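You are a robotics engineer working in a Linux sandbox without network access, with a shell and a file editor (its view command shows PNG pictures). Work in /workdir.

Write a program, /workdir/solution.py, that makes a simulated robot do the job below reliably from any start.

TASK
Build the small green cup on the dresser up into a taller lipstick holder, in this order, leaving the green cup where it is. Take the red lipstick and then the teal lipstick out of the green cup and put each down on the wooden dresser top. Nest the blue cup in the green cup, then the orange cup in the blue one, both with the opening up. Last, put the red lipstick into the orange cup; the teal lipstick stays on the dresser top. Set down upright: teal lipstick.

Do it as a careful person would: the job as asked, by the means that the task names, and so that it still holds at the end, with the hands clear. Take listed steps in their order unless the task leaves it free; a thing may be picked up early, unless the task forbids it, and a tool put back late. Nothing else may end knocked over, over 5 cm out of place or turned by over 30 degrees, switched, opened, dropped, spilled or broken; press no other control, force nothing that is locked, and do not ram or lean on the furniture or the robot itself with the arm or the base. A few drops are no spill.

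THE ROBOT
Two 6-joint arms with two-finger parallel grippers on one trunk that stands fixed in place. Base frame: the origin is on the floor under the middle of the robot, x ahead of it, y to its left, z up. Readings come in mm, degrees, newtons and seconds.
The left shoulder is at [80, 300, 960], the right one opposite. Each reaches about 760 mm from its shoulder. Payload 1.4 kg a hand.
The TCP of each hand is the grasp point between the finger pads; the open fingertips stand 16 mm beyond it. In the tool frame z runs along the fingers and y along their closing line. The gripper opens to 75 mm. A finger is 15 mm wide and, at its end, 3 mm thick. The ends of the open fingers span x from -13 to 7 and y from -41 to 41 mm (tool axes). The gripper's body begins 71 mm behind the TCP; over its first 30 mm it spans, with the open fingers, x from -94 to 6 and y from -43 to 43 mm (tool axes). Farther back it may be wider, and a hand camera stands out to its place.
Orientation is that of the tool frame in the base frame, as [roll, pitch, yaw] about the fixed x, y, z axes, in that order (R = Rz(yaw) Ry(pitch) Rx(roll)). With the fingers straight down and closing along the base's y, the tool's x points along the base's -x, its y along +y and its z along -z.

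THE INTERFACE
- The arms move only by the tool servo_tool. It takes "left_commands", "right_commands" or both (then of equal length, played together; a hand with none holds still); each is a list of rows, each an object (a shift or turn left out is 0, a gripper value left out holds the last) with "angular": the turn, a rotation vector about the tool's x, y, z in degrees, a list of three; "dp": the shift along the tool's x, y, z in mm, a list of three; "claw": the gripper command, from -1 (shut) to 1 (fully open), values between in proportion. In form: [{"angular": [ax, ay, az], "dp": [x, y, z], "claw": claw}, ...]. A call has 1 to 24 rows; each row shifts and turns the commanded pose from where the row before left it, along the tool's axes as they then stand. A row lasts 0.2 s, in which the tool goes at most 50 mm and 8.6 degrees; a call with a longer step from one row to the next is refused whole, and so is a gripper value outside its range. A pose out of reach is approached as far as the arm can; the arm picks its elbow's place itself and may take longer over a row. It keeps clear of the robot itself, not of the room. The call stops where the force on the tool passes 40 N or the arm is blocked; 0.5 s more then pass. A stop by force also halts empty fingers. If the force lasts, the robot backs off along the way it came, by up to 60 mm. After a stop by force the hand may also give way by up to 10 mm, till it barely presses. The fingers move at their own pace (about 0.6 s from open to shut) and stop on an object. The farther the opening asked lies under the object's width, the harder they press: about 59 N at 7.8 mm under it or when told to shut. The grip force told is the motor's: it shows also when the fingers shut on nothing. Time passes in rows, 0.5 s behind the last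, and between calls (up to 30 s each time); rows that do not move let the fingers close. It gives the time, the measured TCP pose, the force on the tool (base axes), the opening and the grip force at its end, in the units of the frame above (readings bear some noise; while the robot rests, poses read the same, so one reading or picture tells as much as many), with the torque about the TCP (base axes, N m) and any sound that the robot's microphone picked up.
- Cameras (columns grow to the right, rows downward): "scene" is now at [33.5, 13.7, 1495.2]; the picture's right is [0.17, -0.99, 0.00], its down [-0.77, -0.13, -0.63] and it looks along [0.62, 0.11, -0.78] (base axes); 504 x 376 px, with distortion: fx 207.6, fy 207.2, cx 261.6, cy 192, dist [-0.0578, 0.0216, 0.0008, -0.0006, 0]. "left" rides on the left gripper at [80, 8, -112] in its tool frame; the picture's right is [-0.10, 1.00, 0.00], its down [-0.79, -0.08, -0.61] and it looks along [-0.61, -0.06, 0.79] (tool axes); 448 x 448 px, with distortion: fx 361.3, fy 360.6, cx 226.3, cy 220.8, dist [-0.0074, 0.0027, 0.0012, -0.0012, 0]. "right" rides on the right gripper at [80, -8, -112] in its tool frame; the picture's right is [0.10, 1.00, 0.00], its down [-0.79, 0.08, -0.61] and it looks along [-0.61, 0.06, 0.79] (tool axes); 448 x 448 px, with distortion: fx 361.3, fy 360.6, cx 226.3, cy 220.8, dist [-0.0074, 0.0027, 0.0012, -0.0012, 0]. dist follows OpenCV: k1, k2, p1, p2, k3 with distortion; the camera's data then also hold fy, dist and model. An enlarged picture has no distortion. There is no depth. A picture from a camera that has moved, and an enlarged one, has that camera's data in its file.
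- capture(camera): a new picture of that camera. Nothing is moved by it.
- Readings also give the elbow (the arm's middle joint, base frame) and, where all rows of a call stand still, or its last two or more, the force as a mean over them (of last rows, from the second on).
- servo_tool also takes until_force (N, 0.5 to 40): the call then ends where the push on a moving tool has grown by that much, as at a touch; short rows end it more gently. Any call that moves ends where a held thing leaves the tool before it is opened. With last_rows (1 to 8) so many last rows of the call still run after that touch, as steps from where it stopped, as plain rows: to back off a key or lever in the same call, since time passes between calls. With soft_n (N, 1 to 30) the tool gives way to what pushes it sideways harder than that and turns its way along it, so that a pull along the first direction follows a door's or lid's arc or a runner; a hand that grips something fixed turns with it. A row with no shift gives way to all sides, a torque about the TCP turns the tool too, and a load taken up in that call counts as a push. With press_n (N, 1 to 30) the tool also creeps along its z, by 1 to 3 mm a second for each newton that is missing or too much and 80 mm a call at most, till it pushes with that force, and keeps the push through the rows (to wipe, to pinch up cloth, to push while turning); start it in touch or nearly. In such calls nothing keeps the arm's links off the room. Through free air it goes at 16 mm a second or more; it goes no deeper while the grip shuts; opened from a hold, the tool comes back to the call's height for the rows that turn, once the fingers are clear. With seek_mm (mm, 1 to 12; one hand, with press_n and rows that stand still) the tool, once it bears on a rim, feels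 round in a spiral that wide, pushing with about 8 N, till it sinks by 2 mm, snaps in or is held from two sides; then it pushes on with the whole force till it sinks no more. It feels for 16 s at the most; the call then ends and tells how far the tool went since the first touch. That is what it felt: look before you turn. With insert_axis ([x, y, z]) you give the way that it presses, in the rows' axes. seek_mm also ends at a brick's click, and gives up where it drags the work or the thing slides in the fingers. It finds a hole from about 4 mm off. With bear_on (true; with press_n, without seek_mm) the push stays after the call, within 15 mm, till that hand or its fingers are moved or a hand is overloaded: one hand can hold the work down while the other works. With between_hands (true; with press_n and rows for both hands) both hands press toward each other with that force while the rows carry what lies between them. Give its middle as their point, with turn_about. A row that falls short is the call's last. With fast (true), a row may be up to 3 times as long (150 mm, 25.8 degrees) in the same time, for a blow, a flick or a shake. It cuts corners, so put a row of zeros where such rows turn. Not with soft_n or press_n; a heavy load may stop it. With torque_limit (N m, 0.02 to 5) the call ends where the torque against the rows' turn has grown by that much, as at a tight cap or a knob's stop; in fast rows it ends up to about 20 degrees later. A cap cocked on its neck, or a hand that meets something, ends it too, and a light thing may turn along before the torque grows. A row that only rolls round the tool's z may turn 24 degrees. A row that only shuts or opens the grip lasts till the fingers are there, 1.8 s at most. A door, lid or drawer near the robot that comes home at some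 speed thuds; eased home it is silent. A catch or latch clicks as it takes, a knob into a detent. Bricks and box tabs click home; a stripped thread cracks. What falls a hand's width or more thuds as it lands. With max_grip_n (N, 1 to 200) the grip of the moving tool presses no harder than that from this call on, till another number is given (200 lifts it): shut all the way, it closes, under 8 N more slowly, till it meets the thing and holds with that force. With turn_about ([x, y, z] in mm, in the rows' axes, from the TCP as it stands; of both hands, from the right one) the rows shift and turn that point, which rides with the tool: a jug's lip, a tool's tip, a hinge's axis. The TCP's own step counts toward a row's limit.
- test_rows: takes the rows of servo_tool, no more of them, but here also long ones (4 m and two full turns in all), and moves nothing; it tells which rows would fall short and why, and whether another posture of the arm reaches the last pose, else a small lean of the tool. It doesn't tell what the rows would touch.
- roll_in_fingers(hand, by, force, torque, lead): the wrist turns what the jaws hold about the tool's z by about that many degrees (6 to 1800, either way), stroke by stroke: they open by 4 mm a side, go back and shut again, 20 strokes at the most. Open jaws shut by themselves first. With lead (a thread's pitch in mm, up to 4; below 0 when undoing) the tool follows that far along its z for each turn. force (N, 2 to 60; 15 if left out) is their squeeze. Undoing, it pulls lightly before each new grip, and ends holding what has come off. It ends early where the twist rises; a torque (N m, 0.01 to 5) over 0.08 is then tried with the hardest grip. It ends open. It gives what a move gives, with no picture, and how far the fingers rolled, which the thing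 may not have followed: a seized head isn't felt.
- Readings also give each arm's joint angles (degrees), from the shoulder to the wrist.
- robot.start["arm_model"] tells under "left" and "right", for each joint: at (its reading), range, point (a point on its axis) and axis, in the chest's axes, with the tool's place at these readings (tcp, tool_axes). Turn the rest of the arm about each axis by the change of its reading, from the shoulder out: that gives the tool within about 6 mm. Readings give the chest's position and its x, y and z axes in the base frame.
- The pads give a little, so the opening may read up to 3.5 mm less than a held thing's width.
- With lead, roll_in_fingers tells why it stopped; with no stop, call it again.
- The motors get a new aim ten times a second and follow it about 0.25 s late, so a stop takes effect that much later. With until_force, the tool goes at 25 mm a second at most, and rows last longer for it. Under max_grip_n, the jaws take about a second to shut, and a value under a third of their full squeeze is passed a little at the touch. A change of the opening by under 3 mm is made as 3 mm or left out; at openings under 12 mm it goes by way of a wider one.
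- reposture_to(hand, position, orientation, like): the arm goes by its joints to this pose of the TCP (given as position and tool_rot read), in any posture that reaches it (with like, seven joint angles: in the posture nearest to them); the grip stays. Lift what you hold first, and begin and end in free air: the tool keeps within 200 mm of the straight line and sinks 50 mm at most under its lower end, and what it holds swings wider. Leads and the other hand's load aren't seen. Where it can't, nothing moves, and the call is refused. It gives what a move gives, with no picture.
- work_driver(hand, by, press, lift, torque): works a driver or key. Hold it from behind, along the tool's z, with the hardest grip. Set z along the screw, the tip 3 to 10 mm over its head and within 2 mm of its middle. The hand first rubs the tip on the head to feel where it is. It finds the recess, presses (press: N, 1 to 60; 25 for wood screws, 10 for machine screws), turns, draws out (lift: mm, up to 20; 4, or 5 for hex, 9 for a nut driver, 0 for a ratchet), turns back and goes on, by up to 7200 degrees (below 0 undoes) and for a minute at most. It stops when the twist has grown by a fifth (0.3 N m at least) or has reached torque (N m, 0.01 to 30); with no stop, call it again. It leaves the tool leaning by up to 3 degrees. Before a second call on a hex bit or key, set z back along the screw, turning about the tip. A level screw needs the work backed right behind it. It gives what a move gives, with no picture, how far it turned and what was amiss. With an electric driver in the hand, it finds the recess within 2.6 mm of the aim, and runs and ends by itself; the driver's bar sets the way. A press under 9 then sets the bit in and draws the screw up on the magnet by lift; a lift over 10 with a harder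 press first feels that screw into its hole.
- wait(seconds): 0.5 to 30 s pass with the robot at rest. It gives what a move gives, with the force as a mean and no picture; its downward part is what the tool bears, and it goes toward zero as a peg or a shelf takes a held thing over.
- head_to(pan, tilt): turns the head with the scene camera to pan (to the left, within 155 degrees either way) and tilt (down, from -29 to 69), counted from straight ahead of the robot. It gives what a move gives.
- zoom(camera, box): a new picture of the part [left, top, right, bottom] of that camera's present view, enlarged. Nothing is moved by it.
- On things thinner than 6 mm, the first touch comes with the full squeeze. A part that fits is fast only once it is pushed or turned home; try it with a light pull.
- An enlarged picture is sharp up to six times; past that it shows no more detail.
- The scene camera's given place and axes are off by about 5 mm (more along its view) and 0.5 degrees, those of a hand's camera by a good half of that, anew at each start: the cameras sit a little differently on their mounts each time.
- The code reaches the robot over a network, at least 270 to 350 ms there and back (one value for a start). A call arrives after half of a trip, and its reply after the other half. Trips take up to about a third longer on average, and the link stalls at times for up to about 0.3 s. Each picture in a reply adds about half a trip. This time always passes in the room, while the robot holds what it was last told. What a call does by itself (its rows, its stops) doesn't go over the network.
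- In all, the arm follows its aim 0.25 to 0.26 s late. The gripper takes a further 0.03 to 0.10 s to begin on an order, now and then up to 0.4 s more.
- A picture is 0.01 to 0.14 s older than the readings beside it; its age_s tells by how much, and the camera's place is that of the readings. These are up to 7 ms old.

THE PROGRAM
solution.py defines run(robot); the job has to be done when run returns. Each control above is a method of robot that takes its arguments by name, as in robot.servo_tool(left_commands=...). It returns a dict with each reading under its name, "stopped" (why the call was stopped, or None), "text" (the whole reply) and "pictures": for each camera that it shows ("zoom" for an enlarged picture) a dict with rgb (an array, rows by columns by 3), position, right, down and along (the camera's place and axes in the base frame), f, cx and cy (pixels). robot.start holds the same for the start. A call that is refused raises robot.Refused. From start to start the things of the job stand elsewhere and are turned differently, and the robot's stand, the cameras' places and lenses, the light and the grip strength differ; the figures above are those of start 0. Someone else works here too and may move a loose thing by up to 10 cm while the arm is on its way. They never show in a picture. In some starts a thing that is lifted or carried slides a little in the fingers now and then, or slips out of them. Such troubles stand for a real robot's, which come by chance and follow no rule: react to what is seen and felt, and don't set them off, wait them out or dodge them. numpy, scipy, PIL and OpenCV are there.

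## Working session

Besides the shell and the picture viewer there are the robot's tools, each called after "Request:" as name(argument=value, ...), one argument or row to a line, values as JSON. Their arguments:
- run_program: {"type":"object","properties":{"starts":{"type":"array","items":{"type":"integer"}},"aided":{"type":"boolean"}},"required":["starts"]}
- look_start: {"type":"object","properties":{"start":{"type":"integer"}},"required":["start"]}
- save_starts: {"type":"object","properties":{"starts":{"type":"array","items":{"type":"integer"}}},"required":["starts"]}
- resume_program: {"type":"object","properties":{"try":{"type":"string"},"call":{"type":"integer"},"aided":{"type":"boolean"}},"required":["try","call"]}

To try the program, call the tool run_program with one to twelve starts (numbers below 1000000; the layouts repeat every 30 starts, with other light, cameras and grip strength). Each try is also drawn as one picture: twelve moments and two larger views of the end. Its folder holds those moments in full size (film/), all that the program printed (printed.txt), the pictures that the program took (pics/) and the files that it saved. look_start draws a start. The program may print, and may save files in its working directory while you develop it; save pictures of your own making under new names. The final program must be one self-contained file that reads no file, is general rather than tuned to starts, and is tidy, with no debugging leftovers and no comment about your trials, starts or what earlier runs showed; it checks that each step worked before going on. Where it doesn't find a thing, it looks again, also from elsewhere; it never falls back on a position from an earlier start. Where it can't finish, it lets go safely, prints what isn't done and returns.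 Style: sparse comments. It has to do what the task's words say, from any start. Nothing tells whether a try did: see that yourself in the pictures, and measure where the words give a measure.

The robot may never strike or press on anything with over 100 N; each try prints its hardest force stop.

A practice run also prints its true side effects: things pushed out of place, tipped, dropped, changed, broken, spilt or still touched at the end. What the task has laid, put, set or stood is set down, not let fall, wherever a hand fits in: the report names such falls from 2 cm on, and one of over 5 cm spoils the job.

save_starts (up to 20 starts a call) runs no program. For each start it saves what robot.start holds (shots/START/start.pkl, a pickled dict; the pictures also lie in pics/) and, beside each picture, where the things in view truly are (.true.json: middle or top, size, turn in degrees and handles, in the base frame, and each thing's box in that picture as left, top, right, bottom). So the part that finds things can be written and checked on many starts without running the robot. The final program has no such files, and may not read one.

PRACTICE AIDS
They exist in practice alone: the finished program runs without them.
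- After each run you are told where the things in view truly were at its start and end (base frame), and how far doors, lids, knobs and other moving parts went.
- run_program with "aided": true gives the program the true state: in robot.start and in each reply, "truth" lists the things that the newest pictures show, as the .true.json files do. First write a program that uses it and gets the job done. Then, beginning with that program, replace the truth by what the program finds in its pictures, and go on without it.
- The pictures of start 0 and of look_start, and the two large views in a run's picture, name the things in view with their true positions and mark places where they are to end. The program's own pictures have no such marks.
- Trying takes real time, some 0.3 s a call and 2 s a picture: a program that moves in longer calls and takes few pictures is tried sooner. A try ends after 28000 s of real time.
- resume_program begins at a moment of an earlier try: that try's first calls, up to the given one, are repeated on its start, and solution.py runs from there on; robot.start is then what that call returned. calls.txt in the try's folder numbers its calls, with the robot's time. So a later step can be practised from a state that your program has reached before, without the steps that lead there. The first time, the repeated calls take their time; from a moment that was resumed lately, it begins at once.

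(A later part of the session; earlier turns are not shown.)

View /workdir/pics/z.png

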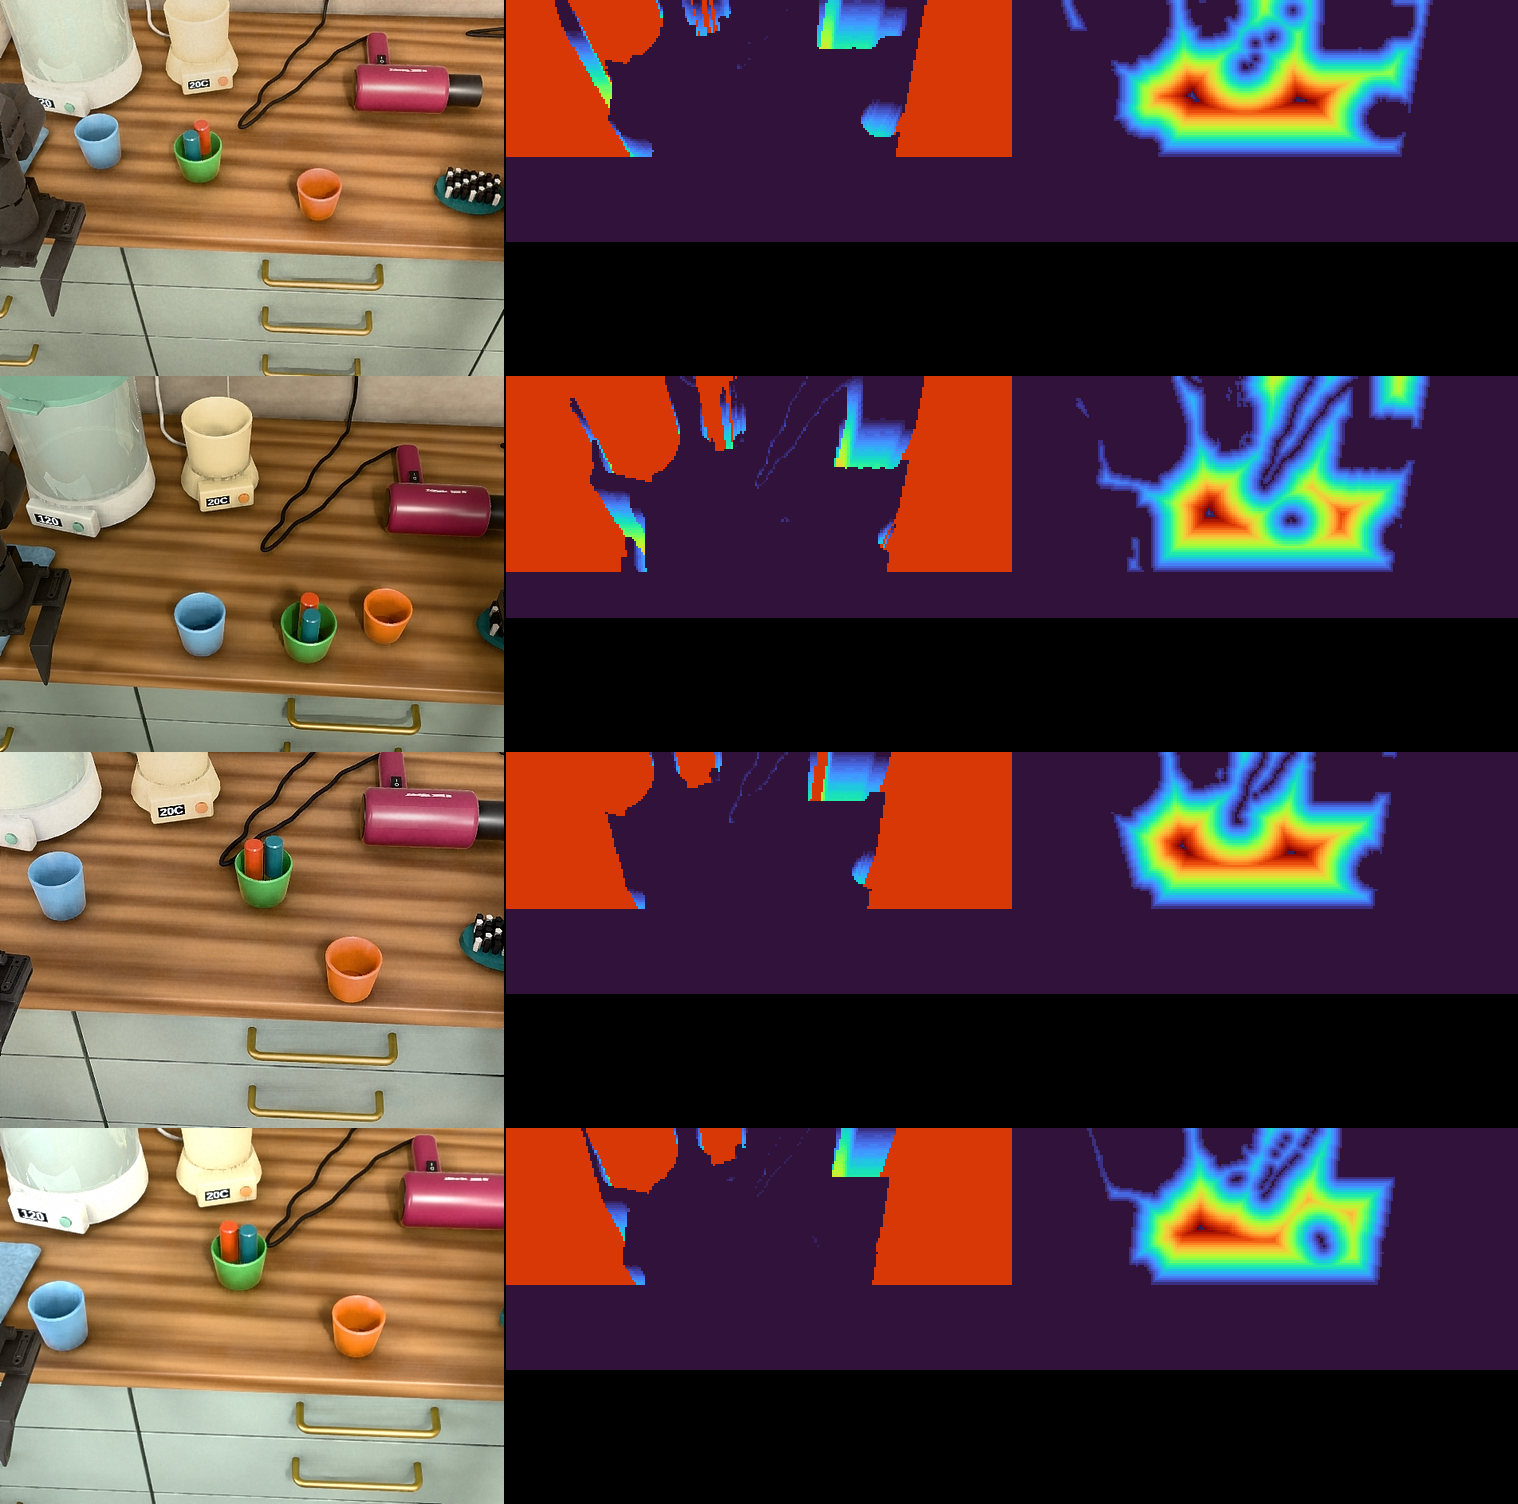

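```bash
cd /workdir; ls -la . dev runs; cat dev/p0_base.py dev/p1_things.py
```

```text
.:
total 40
drwxr-xr-x  7 agent agent 4096 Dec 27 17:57 .
drwxr-xr-x 22 root  root  4096 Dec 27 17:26 ..
drwxr-xr-x  2 agent agent 4096 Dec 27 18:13 dev
drwxr-xr-x  2 agent agent 4096 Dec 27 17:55 pics
drwxr-xr-x 10 agent agent 4096 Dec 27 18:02 runs
drwxr-xr-x 32 agent agent 4096 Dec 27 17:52 shots
-rw-r--r--  1 agent agent 4280 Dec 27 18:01 solution.py
drwxr-xr-x  3 agent agent 4096 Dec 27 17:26 start0
-rw-r--r--  1 agent agent  741 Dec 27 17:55 tab.py

dev:
total 112
drwxr-xr-x 2 agent agent  4096 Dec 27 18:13 .
drwxr-xr-x 7 agent agent  4096 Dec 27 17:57 ..
-rw-r--r-- 1 agent agent   725 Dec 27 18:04 col.py
-rw-r--r-- 1 agent agent  1952 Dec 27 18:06 dbg.py
-rw-r--r-- 1 agent agent  2043 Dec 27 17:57 exp1.py
-rw-r--r-- 1 agent agent  2683 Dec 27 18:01 exp2.py
-rw-r--r-- 1 agent agent  1597 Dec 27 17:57 kin.py
-rw-r--r-- 1 agent agent  2744 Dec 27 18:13 p0_base.py
-rw-r--r-- 1 agent agent  5616 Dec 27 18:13 p1_things.py
-rw-r--r-- 1 agent agent 11987 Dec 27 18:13 p2_vision.py
-rw-r--r-- 1 agent agent  1960 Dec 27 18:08 p3_hand.py
-rw-r--r-- 1 agent agent 11331 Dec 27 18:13 p4_arm.py
-rw-r--r-- 1 agent agent  9288 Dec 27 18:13 p5_survey.py
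-rw-r--r-- 1 agent agent   658 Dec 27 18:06 t1.py
-rw-r--r-- 1 agent agent  1664 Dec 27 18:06 t2.py
-rw-r--r-- 1 agent agent   821 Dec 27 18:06 t3.py
-rw-r--r-- 1 agent agent   962 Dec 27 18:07 t4.py
-rw-r--r-- 1 agent agent  2224 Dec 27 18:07 t5.py
-rw-r--r-- 1 agent agent  2973 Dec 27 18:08 t6.py
-rw-r--r-- 1 agent agent  1570 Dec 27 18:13 t7.py
-rw-r--r-- 1 agent agent  1046 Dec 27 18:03 view1.py

runs:
total 40
drwxr-xr-x 10 agent agent 4096 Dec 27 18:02 .
drwxr-xr-x  7 agent agent 4096 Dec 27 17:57 ..
drwxr-xr-x  3 agent agent 4096 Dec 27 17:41 002_start1
drwxr-xr-x  4 agent agent 4096 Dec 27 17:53 004_start0
drwxr-xr-x  4 agent agent 4096 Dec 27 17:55 005_start0
drwxr-xr-x  4 agent agent 4096 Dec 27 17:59 006_start0
drwxr-xr-x  4 agent agent 4096 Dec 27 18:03 007_start0
drwxr-xr-x  4 agent agent 4096 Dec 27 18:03 007_start14
drwxr-xr-x  4 agent agent 4096 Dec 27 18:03 007_start23
drwxr-xr-x  4 agent agent 4096 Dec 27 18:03 007_start5
"""Builds the green cup up into a lipstick holder.

The head camera keeps a model of the five things. Each grasp and set-down is planned on that model
and then steered by the hand camera, since the hand is not quite where the motors say it is.
"""
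import copy

import cv2
import numpy as np
from scipy import ndimage
from scipy.spatial.transform import Rotation

TABLE = 840.0
UP = np.array([0.0, 0.0, 1.0])


def unit(v):
    v = np.asarray(v, float)
    return v / np.maximum(np.linalg.norm(v, axis=-1, keepdims=True), 1e-9)


def norm(v):
    return float(np.linalg.norm(v))


def turn(vector):
    return Rotation.from_rotvec(vector).as_matrix()


def turn_vector(matrix):
    return Rotation.from_matrix(matrix).as_rotvec()


def turn_onto(a, b):
    axis = np.cross(a, b)
    if norm(axis) < 1e-6:
        axis = across(a)[0] * 1e-9
    return turn(unit(axis) * np.arctan2(norm(axis), a @ b))


def across(axis):
    first = unit(np.cross(axis, UP if abs(axis[2]) < 0.9 else [1.0, 0.0, 0.0]))
    return first, np.cross(axis, first)


def angle(a, b):
    return float(np.degrees(np.arctan2(norm(np.cross(a, b)), a @ b)))


def doubt(shift, degrees):
    """The covariance of a shift and a turn."""
    return np.diag(np.r_[np.ones(3) * shift, np.radians(np.ones(3) * degrees)]) ** 2


def shortfall(have, want):
    """A cost: 0 with the wanted margin, 1 with none, and steeply more below that."""
    return np.maximum(1 - have / want, 0) ** 2 + 6 * np.maximum(-have / want, 0)


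def heading(degrees):
    return np.array([np.cos(np.radians(degrees)), np.sin(np.radians(degrees)), 0.0])


def tool_axes(azimuth, tilt):
    """Fingers `tilt` degrees up from straight down, toward `azimuth`, closing level."""
    z = heading(azimuth) * np.sin(np.radians(tilt)) - UP * np.cos(np.radians(tilt))
    y = heading(azimuth + 90)
    return np.column_stack([np.cross(y, z), y, z])


class Pose:
    def __init__(self, p, axes):
        self.p, self.axes = np.array(p, float), np.array(axes, float)

    def __matmul__(self, other):
        return Pose(self.p + self.axes @ other.p, self.axes @ other.axes)

    def inverse(self):
        return Pose(-self.axes.T @ self.p, self.axes.T)

    def apply(self, points):
        return np.asarray(points, float) @ self.axes.T + self.p

    def shifted(self, by):
        return Pose(self.p + by, self.axes)

    def toward(self, other, part):
        spin = turn_vector(self.axes.T @ other.axes)
        return Pose(self.p + part * (other.p - self.p), self.axes @ turn(part * spin))

    def gap(self, other):
        return norm(other.p - self.p), np.degrees(norm(turn_vector(self.axes.T @ other.axes)))


class Setback(Exception):
    """A step has failed; the job goes on from a fresh look."""


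# The things are bodies of revolution; a profile lists (radius, height) from the foot's middle round.
def cup_profile(foot, rim, height, wall):
    return [(0, 0), (foot - 2, 0), (foot, 2), (rim, height - 0.5), (rim - 0.5, height),
            (rim - wall, height), (foot - wall, 2.5), (0, 2.5)]


LIPSTICK = [(0, 0), (9.5, 0), (9.5, 29.5), (10.4, 29.5), (10.4, 75.5), (8.9, 77), (0, 77)]
CAP_LENGTH = 47.5
PROFILES = {"green": cup_profile(26.8, 33, 49.2, 2.9), "blue": cup_profile(25.2, 30, 58.3, 3.3),
            "orange": cup_profile(23.2, 29, 48.3, 3.7), "red": LIPSTICK, "teal": LIPSTICK}
CUPS, LIPSTICKS = ("green", "blue", "orange"), ("red", "teal")
# How far above a cup's foot the next cup comes to rest in it.
SEAT = {("blue", "green"): 9.0, ("orange", "blue"): 26.0, ("orange", "green"): 2.5}


class Thing:
    def __init__(self, name, middle, axis=UP):
        self.name, self.middle, self.axis = name, np.array(middle, float), unit(axis)
        self.profile = np.array(PROFILES[name], float)
        self.radius, self.height = self.profile.max(axis=0)
        self.profile[:, 1] -= self.height / 2
        self.holder = None
        self.doubt = doubt(1.5, 0.3)

    @property
    def top(self):
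        return self.middle + self.axis * self.height / 2

    @property
    def foot(self):
        return self.middle - self.axis * self.height / 2

    @property
    def lean(self):
        return angle(self.axis, UP)

    def moved(self, pose):
        other = copy.copy(self)
        other.middle, other.axis = pose.apply(self.middle), pose.axes @ self.axis
        return other

    def with_doubt(self, shift, degrees):
        other = copy.copy(self)
        other.doubt = doubt(shift, degrees)
        return other

    def seat(self, name):
        """Where the middle of that thing lies when it is in this cup."""
        height = max(h for r, h in PROFILES[name])
        return self.foot + self.axis * (SEAT.get((name, self.name), 2.5) + height / 2)

    def distance(self, points):
        """How far the points are from the thing, taken as solid."""
        local = points - self.middle
        h = local @ self.axis
        radius = np.interp(h, [-self.height / 2, self.height / 2], [self.profile[2, 0], self.radius])
        side = np.sqrt(np.maximum((local * local).sum(axis=-1) - h * h, 0)) - radius
        end = np.abs(h) - self.height / 2
        return np.hypot(np.maximum(side, 0), np.maximum(end, 0)) + np.minimum(np.maximum(side, end), 0)

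    def ring(self, phases):
        a, b = across(self.axis)
        return np.outer(np.cos(phases), a) + np.outer(np.sin(phases), b)

    def corners(self, count=16):
        ring = self.ring(np.arange(count) * 2 * np.pi / count)
        return np.vstack([self.middle + r * ring + h * self.axis for r, h in self.profile if r > 0])

    def hit(self, origin, rays):
        """The multiple of each ray at which it first meets the surface."""
        start = origin - self.middle
        h0, dh = start @ self.axis, rays @ self.axis
        p0, dp = start - h0 * self.axis, rays - np.outer(dh, self.axis)
        pp, pd, dd = p0 @ p0, dp @ p0, (dp * dp).sum(axis=1)
        first = np.full(len(rays), np.inf)
        with np.errstate(all="ignore"):
            for (r1, h1), (r2, h2) in zip(self.profile, self.profile[1:]):
                if h1 == h2:
                    t = (h1 - h0) / dh
                    r = np.sqrt(pp + 2 * t * pd + t * t * dd)
                    found = [(t, (r - r1) * (r - r2) <= 0)]
                else:
                    slope = (r2 - r1) / (h2 - h1)
                    r0, dr = r1 + slope * (h0 - h1), slope * dh
                    a, b = dd - dr * dr, pd - r0 * dr
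                    root = np.sqrt(b * b - a * (pp - r0 * r0))
                    found = [(t, (h0 + t * dh - h1) * (h0 + t * dh - h2) <= 0)
                             for t in ((-b - root) / a, (root - b) / a)]
                for t, inside in found:
                    first = np.where(inside & (t > 0) & (t < first), t, first)
        return first

    def outline(self, eye):
        """Points where the surface turns away from the eye, with their tangents and outward normals."""
        local = eye - self.middle
        eye_h = local @ self.axis
        eye_r = local - eye_h * self.axis
        steps = np.diff(self.profile, axis=0)
        normals = unit(np.column_stack([steps[:, 1], -steps[:, 0]]))
        ring = self.ring(np.arange(0, 2 * np.pi, 2.0 / self.radius))
        parts = []
        for i, (r, h) in enumerate(self.profile[:-1]):
            if i:
                points = self.middle + r * ring + h * self.axis
                before, after = (n[0] * ring + n[1] * self.axis for n in normals[i - 1:i + 1])
                keep = ((eye - points) * before).sum(axis=1) * ((eye - points) * after).sum(axis=1) < 0
                parts.append((points[keep], np.cross(self.axis, ring[keep]), (before + after)[keep]))
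            dr, dh = steps[i]
            cosine = (r + dr / dh * (eye_h - h)) / max(norm(eye_r), 1e-6) if dh > 3 else 1
            if abs(cosine) < 1:
                along = np.linspace(0, 1, int(dh / 2) + 2)[1:-1, None]
                for side in (-1, 1):
                    out = cosine * unit(eye_r) + side * np.sqrt(1 - cosine ** 2) * np.cross(self.axis, unit(eye_r))
                    points = self.middle + (r + along * dr) * out + (h + along * dh) * self.axis
                    parts.append((points, np.tile(dr * out + dh * self.axis, (len(points), 1)),
                                  np.tile(out, (len(points), 1))))
        return [np.vstack(part) for part in zip(*parts)]
```

```bash
cd /workdir; cat dev/p2_vision.py dev/p3_hand.py
```

```text
def colour_masks(lab, rgb):
    light, a, b = np.moveaxis(cv2.GaussianBlur(lab, (0, 0), 0.8), 2, 0)
    hue, chroma = np.degrees(np.arctan2(b, a)) % 360, np.hypot(a, b)
    wood = (hue > 52) & (hue < 85) & (chroma > 20) & (a < 26)
    wood_a = np.median(a[wood]) if wood.any() else 14.0
    warm = (a > wood_a + 10) & (hue > 27) & (hue < 72)
    smooth = cv2.GaussianBlur(rgb.astype(np.float32), (0, 0), 0.8) + 6
    red = warm & (np.log(smooth[..., 0] / smooth[..., 1]) > 0.85 + 0.06 * np.maximum(hue - 44, -3))
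    return {"green": (hue > 112) & (hue < 168) & (chroma > 8 + 0.25 * light),
            "teal": (hue >= 168) & (hue < 228) & (chroma > 3 + 0.15 * light) & (light < 75),
            "blue": (hue >= 228) & (hue < 295) & (chroma > 6),
            "red": red, "orange": warm & ~red, "warm": warm,
            "wood": (hue > 45) & (hue < 88) & (chroma > 10 + 0.2 * light) & ~warm}


class View:
    def __init__(self, picture):
        self.f = np.array([picture["f"], picture.get("fy", picture["f"])], float)
        self.centre = np.array([picture["cx"], picture["cy"]], float)
        rgb = np.ascontiguousarray(picture["rgb"], np.uint8)
        if "dist" in picture:
            lens = np.array([[self.f[0], 0, self.centre[0]], [0, self.f[1], self.centre[1]], [0, 0, 1]])
            rgb = cv2.undistort(rgb, lens, np.array(picture["dist"], float))
        axes = np.column_stack([picture["right"], picture["down"], picture["along"]])
        self.pose = Pose(picture["position"], Rotation.from_matrix(axes).as_matrix())
        self.rgb, self.size = rgb, np.array(rgb.shape[1::-1])
        self.lab = cv2.cvtColor(rgb.astype(np.float32) / 255, cv2.COLOR_RGB2Lab)
        self.masks = colour_masks(self.lab, rgb)
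        self.hidden = np.zeros(rgb.shape[:2], np.uint8)

    def pixels(self, points):
        local = self.pose.inverse().apply(points)
        return self.centre + self.f * local[..., :2] / np.maximum(local[..., 2:], 1.0)

    def rays(self, pixels):
        flat = (np.asarray(pixels, float) - self.centre) / self.f
        return np.concatenate([flat, np.ones_like(flat[..., :1])], axis=-1) @ self.pose.axes.T

    def at_height(self, pixels, z):
        rays = self.rays(pixels)
        return self.pose.p + rays * (z - self.pose.p[2]) / rays[..., 2:]

    def hide(self, points):
        hull = cv2.convexHull(np.clip(self.pixels(points), -5000, 5000).astype(np.int32))
        cv2.fillConvexPoly(self.hidden, hull, 1)

    def mask_of(self, name):
        return self.masks["warm" if name in ("red", "orange") else name]

    def sample(self, image, pixels, border=0):
        grid = pixels.astype(np.float32)
        return cv2.remap(image.astype(np.float32), grid[..., 0], grid[..., 1], cv2.INTER_LINEAR,
                         borderValue=border)

    def first_seen(self, pixels, things, coloured=False):
        """The index of the thing that each pixel shows, -1 for none (or, if asked, for a lipstick's metal base)."""
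        rays = self.rays(pixels.reshape(-1, 2))
        depth = np.array([thing.hit(self.pose.p, rays) for thing in things])
        seen = np.where(np.isfinite(depth.min(axis=0)), depth.argmin(axis=0), -1)
        for i, thing in enumerate(things):
            if coloured and thing.name in LIPSTICKS:
                mine = np.flatnonzero(seen == i)
                points = self.pose.p + rays[mine] * depth[i, mine, None]
                seen[mine[(thing.top - points) @ thing.axis > CAP_LENGTH]] = -1
        return seen.reshape(pixels.shape[:-1])

    def edges(self, thing, things, reach):
        """Looks for the thing's outline within `reach` pixels of where its model puts it.

        Gives the visible outline points, their normals in the picture, the edge found along each
        normal and its weight (0 where there is none).
        """
        points, tangents, outward = thing.outline(self.pose.p)
        rays = points - self.pose.p
        here = self.pixels(points)
        along = unit(self.pixels(points + 0.1 * unit(tangents)) - here)
        normal = along[:, ::-1] * [1, -1]
        normal *= np.sign(((self.pixels(points + 0.1 * outward) - here) * normal).sum(axis=1))[:, None]
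        keep = np.min([other.hit(self.pose.p, rays + 0.2 * unit(outward)) for other in things], axis=0) > 1
        keep &= ((here > 3) & (here < self.size - 4)).all(axis=1) & (rays @ self.pose.axes[:, 2] > 20)
        if keep.any():
            keep &= self.sample(self.hidden, here[:, None])[:, 0] == 0
        points, here, normal, along = points[keep], here[keep], normal[keep], along[keep]
        if not len(points):
            return points, normal, here, np.zeros(0)
        offsets = np.arange(-reach - 3, reach + 3.1, 0.5)
        lines = here[:, None] + offsets[:, None] * normal[:, None]
        colour = np.mean([self.sample(self.lab, lines + side * along[:, None]) for side in (-1, 0, 1)], axis=0)
        change = colour[:, 8:-4] - colour[:, 4:-8]
        strength = np.linalg.norm(change * [0.7, 1, 1], axis=2)
        own = self.sample(self.mask_of(thing.name), lines)
        inner, outer = own[:, :-12], own[:, 12:]
        beyond = self.first_seen(here + 2 * normal, things)
        names = np.array([other.name for other in things] + [""])[beyond]
        inside = names == thing.name
        alike = ~inside & np.isin(names, ("red", "orange")) & (thing.name in ("red", "orange"))
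        score = strength * (0.15 + 0.85 * inner) * np.where(alike[:, None], 1, 1 - 0.85 * outer)
        if thing.name in LIPSTICKS:
            metal = (thing.top - points) @ thing.axis > CAP_LENGTH + 0.5
            score[metal] = 0.4 * strength[metal]
        inside &= thing.name in CUPS
        score[inside] = np.maximum(-change[inside, :, 0], 0)
        score *= self.sample(self.hidden, lines, 1)[:, 6:-6] == 0
        score *= np.exp(-0.5 * (offsets[6:-6] / reach) ** 2)
        best, rows = score.argmax(axis=1), np.arange(len(points))
        peak = np.where(inside[:, None], -change[..., 0], strength)
        for _ in range(3):
            best = np.clip(best, 1, score.shape[1] - 2)
            best += np.argmax([peak[rows, best + k] for k in (-1, 0, 1)], axis=0) - 1
        good = (best > 0) & (best < score.shape[1] - 1) & (score.max(axis=1) > 4)
        best = np.clip(best, 1, score.shape[1] - 2)
        low, middle, high = (peak[rows, best + k] for k in (-1, 0, 1))
        fraction = np.clip(0.5 * (low - high) / np.minimum(low - 2 * middle + high, -1e-6), -1, 1)
        found = here + (offsets[6:-6][best] + 0.5 * fraction)[:, None] * normal
        return points, normal, found, good * np.clip(score.max(axis=1) / 12, 0, 1) * np.where(inside, 0.5, 1)

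    def outline_count(self, thing, things):
        return len(self.edges(thing, things, 2)[0])

    def fit(self, things, others=(), hand=None, mount=None, play=None, reaches=(10, 7, 5, 4, 3, 3, 3)):
        """Moves the things till their outlines lie on the picture's edges.

        A camera on a hand moves too, the hand being thought at `hand` with the covariance `play`.
        Gives for each thing the share of its visible outline that was matched, and how many points that is.
        """
        starts = [(thing.middle.copy(), thing.axis.copy()) for thing in things]
        size = 6 * len(things) + 6
        prior = np.zeros((size, size))
        for i, block in enumerate([thing.doubt for thing in things] + [np.eye(6) * 1e-12 if play is None else play]):
            prior[6 * i:6 * i + 6, 6 * i:6 * i + 6] = np.linalg.inv(block)
        hand, mount = hand or self.pose, mount or Pose(np.zeros(3), np.eye(3))
        for reach in reaches:
            now = self.pose @ mount.inverse()
            rows, misses, weights, owners = [], [], [], []
            for i, thing in enumerate(things):
                points, normal, found, weight = self.edges(thing, [*things, *others], reach)
                local = self.pose.inverse().apply(points)
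                sideways = normal * self.f / local[:, 2:]
                pull = np.column_stack([sideways, -(sideways * local[:, :2]).sum(axis=1) / local[:, 2]]) @ self.pose.axes.T
                row = np.zeros((len(points), size))
                row[:, 6 * i:6 * i + 6] = np.hstack([pull, np.cross(points - thing.middle, pull)])
                row[:, -6:] = -np.hstack([pull, np.cross(points - now.p, pull)])
                rows.append(row)
                misses.append(((found - self.pixels(points)) * normal).sum(axis=1))
                weights.append(weight)
                owners.append(np.full(len(points), i))
            rows, misses, weights, owners = (np.concatenate(v) for v in (rows, misses, weights, owners))
            drift = np.concatenate([np.r_[thing.middle - middle, np.cross(axis, thing.axis)]
                                    for thing, (middle, axis) in zip(things, starts)]
                                   + [now.p - hand.p, turn_vector(now.axes @ hand.axes.T)])
            step = np.zeros(size)
            for scale in np.geomspace(reach, max(0.6, reach / 6), 5):
                robust = weights / (1 + ((misses - rows @ step) / scale) ** 2) ** 2 / (2 * scale) ** 2
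                information = prior + rows.T @ (robust[:, None] * rows)
                step = np.linalg.solve(information, rows.T @ (robust * misses) - prior @ drift)
            for i, thing in enumerate(things):
                thing.middle = thing.middle + step[6 * i:6 * i + 3]
                thing.axis = turn(step[6 * i + 3:6 * i + 6]) @ thing.axis
            self.pose = Pose(now.p + step[-6:-3], turn(step[-3:]) @ now.axes) @ mount
        self.covariance = np.linalg.inv(information)
        matched = (weights > 0) & (np.abs(misses - rows @ step) < 1.5)
        return [(matched[owners == i].sum() / max((owners == i).sum(), 1), int(matched[owners == i].sum()))
                for i in range(len(things))]

    def grid(self, things, margin, step):
        pixels = self.pixels(np.vstack([thing.corners() for thing in things]))
        low = np.clip(pixels.min(axis=0) - margin, -80, self.size + 80)
        high = np.clip(pixels.max(axis=0) + margin, -80, self.size + 80)
        return np.stack(np.meshgrid(*(np.arange(a, b + step, step) for a, b in zip(low, high))), axis=-1)

    def best_shift(self, things, others=(), reach=75, step=3):
        """The shift in pixels that lays the things best over their colours."""
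        grid = self.grid(things, 0, step)
        seen = self.first_seen(grid, [*things, *others], coloured=True)
        pad = int(reach // step)
        wide = np.stack(np.meshgrid(*(grid[0, 0, k] + step * np.arange(-pad, grid.shape[1 - k] + pad)
                                      for k in (0, 1))), axis=-1)
        known = 1 - self.sample(self.hidden, wide, 1)
        score = 0
        for i, thing in enumerate(things):
            votes = (1.6 * self.sample(self.mask_of(thing.name), wide) - 0.6) * known
            score = score + cv2.matchTemplate(votes, (seen == i).astype(np.float32), cv2.TM_CCORR)
        span = np.arange(-pad, pad + 1) * step
        score = score - 2e-5 * max((seen >= 0).sum(), 1) * (span[:, None] ** 2 + span ** 2)
        row, column = np.unravel_index(np.argmax(score), score.shape)
        return np.array([span[column], span[row]], float)

    def overlap(self, thing, others=(), cells=40):
        """How well the thing's model covers the patch of its colour, from 0 to 1."""
        span = np.ptp(self.pixels(thing.corners()), axis=0).max()
        grid = self.grid([thing], 0.2 * span, 1.4 * span / cells)
        known = self.sample(self.hidden, grid, 1) == 0
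        seen = self.first_seen(grid, [thing, *others], coloured=True)
        own = (self.sample(self.mask_of(thing.name), grid) > 0.5) & known & (seen < 1)
        foreign = sum(self.sample(self.masks[name], grid) for name in PROFILES if name != thing.name) > 0.5
        mine = (seen == 0) & known
        covering = mine & foreign & ~own
        return (mine & own).sum() / max((mine | own).sum() - 0.8 * covering.sum(), 10)


# A finger's edge as the hand camera sees it and its corners, in tool axes, y counted from its pad.
FINGER_EDGE = np.array([(-27, 0.6, -7.7), (-5.8, 0.1, 16.3), (4.9, 0.4, 17.3), (4.9, 3.3, 17.3), (4.9, 7.8, -7.7)])
FINGER_CORNERS = np.array([(-7, -0.5, 17.5), (6, -0.5, 18), (6, 4, 18), (-7, 4, 17.5), (6, 3, -62), (6, 28, -62),
                           (-80, 2, -62), (-80, 28, -62)])
BODY_CORNERS = np.array([(x, y, z) for x in (-94, 4) for y in (-60, 60) for z in (-100, -60)])


def fingers_at(points, opening):
    return [(points + [0, opening / 2, 0]) * [1, side, 1] for side in (-1, 1)]


def true_mount(view, mount, opening):
    """Corrects the camera's place on the hand by where the fingertips appear; None if they are not clear."""
    view.pose = mount
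    edge = np.vstack([a + (b - a) * (np.arange(n)[:, None] + 0.5) / n
                      for a, b, n in zip(FINGER_EDGE, FINGER_EDGE[1:], (14, 8, 5, 16))])
    span = np.arange(-22, 22.1, 0.5)
    shifts = np.stack(np.meshgrid(span, span), axis=-1).reshape(-1, 1, 2)
    slopes, found = [], []
    for side, points in zip((-1, 1), fingers_at(edge, opening)):
        here = view.pixels(points)
        normal = unit(np.gradient(here, axis=0))[:, ::-1] * [side, -side]
        outer, inner = (view.sample(view.lab[..., 0], here + k * normal + shifts) for k in (1.2, -1.2))
        score = np.clip(outer - inner, -5, 25).mean(axis=1)
        if score.max() < 9:
            return None
        found.append(shifts[score.argmax(), 0])
        slopes.append((view.pixels(points[22] + np.eye(3)) - here[22]).T)
    offset = np.linalg.lstsq(np.vstack(slopes), np.concatenate(found), rcond=None)[0]
    if norm(np.vstack(slopes) @ offset - np.concatenate(found)) > 3:
        return None
    return mount.shifted(-offset)


def read_pose(reply, side):
    return Pose(reply[f"{side}_position"],
                Rotation.from_euler("xyz", reply[f"{side}_tool_rot"], degrees=True).as_matrix())
```

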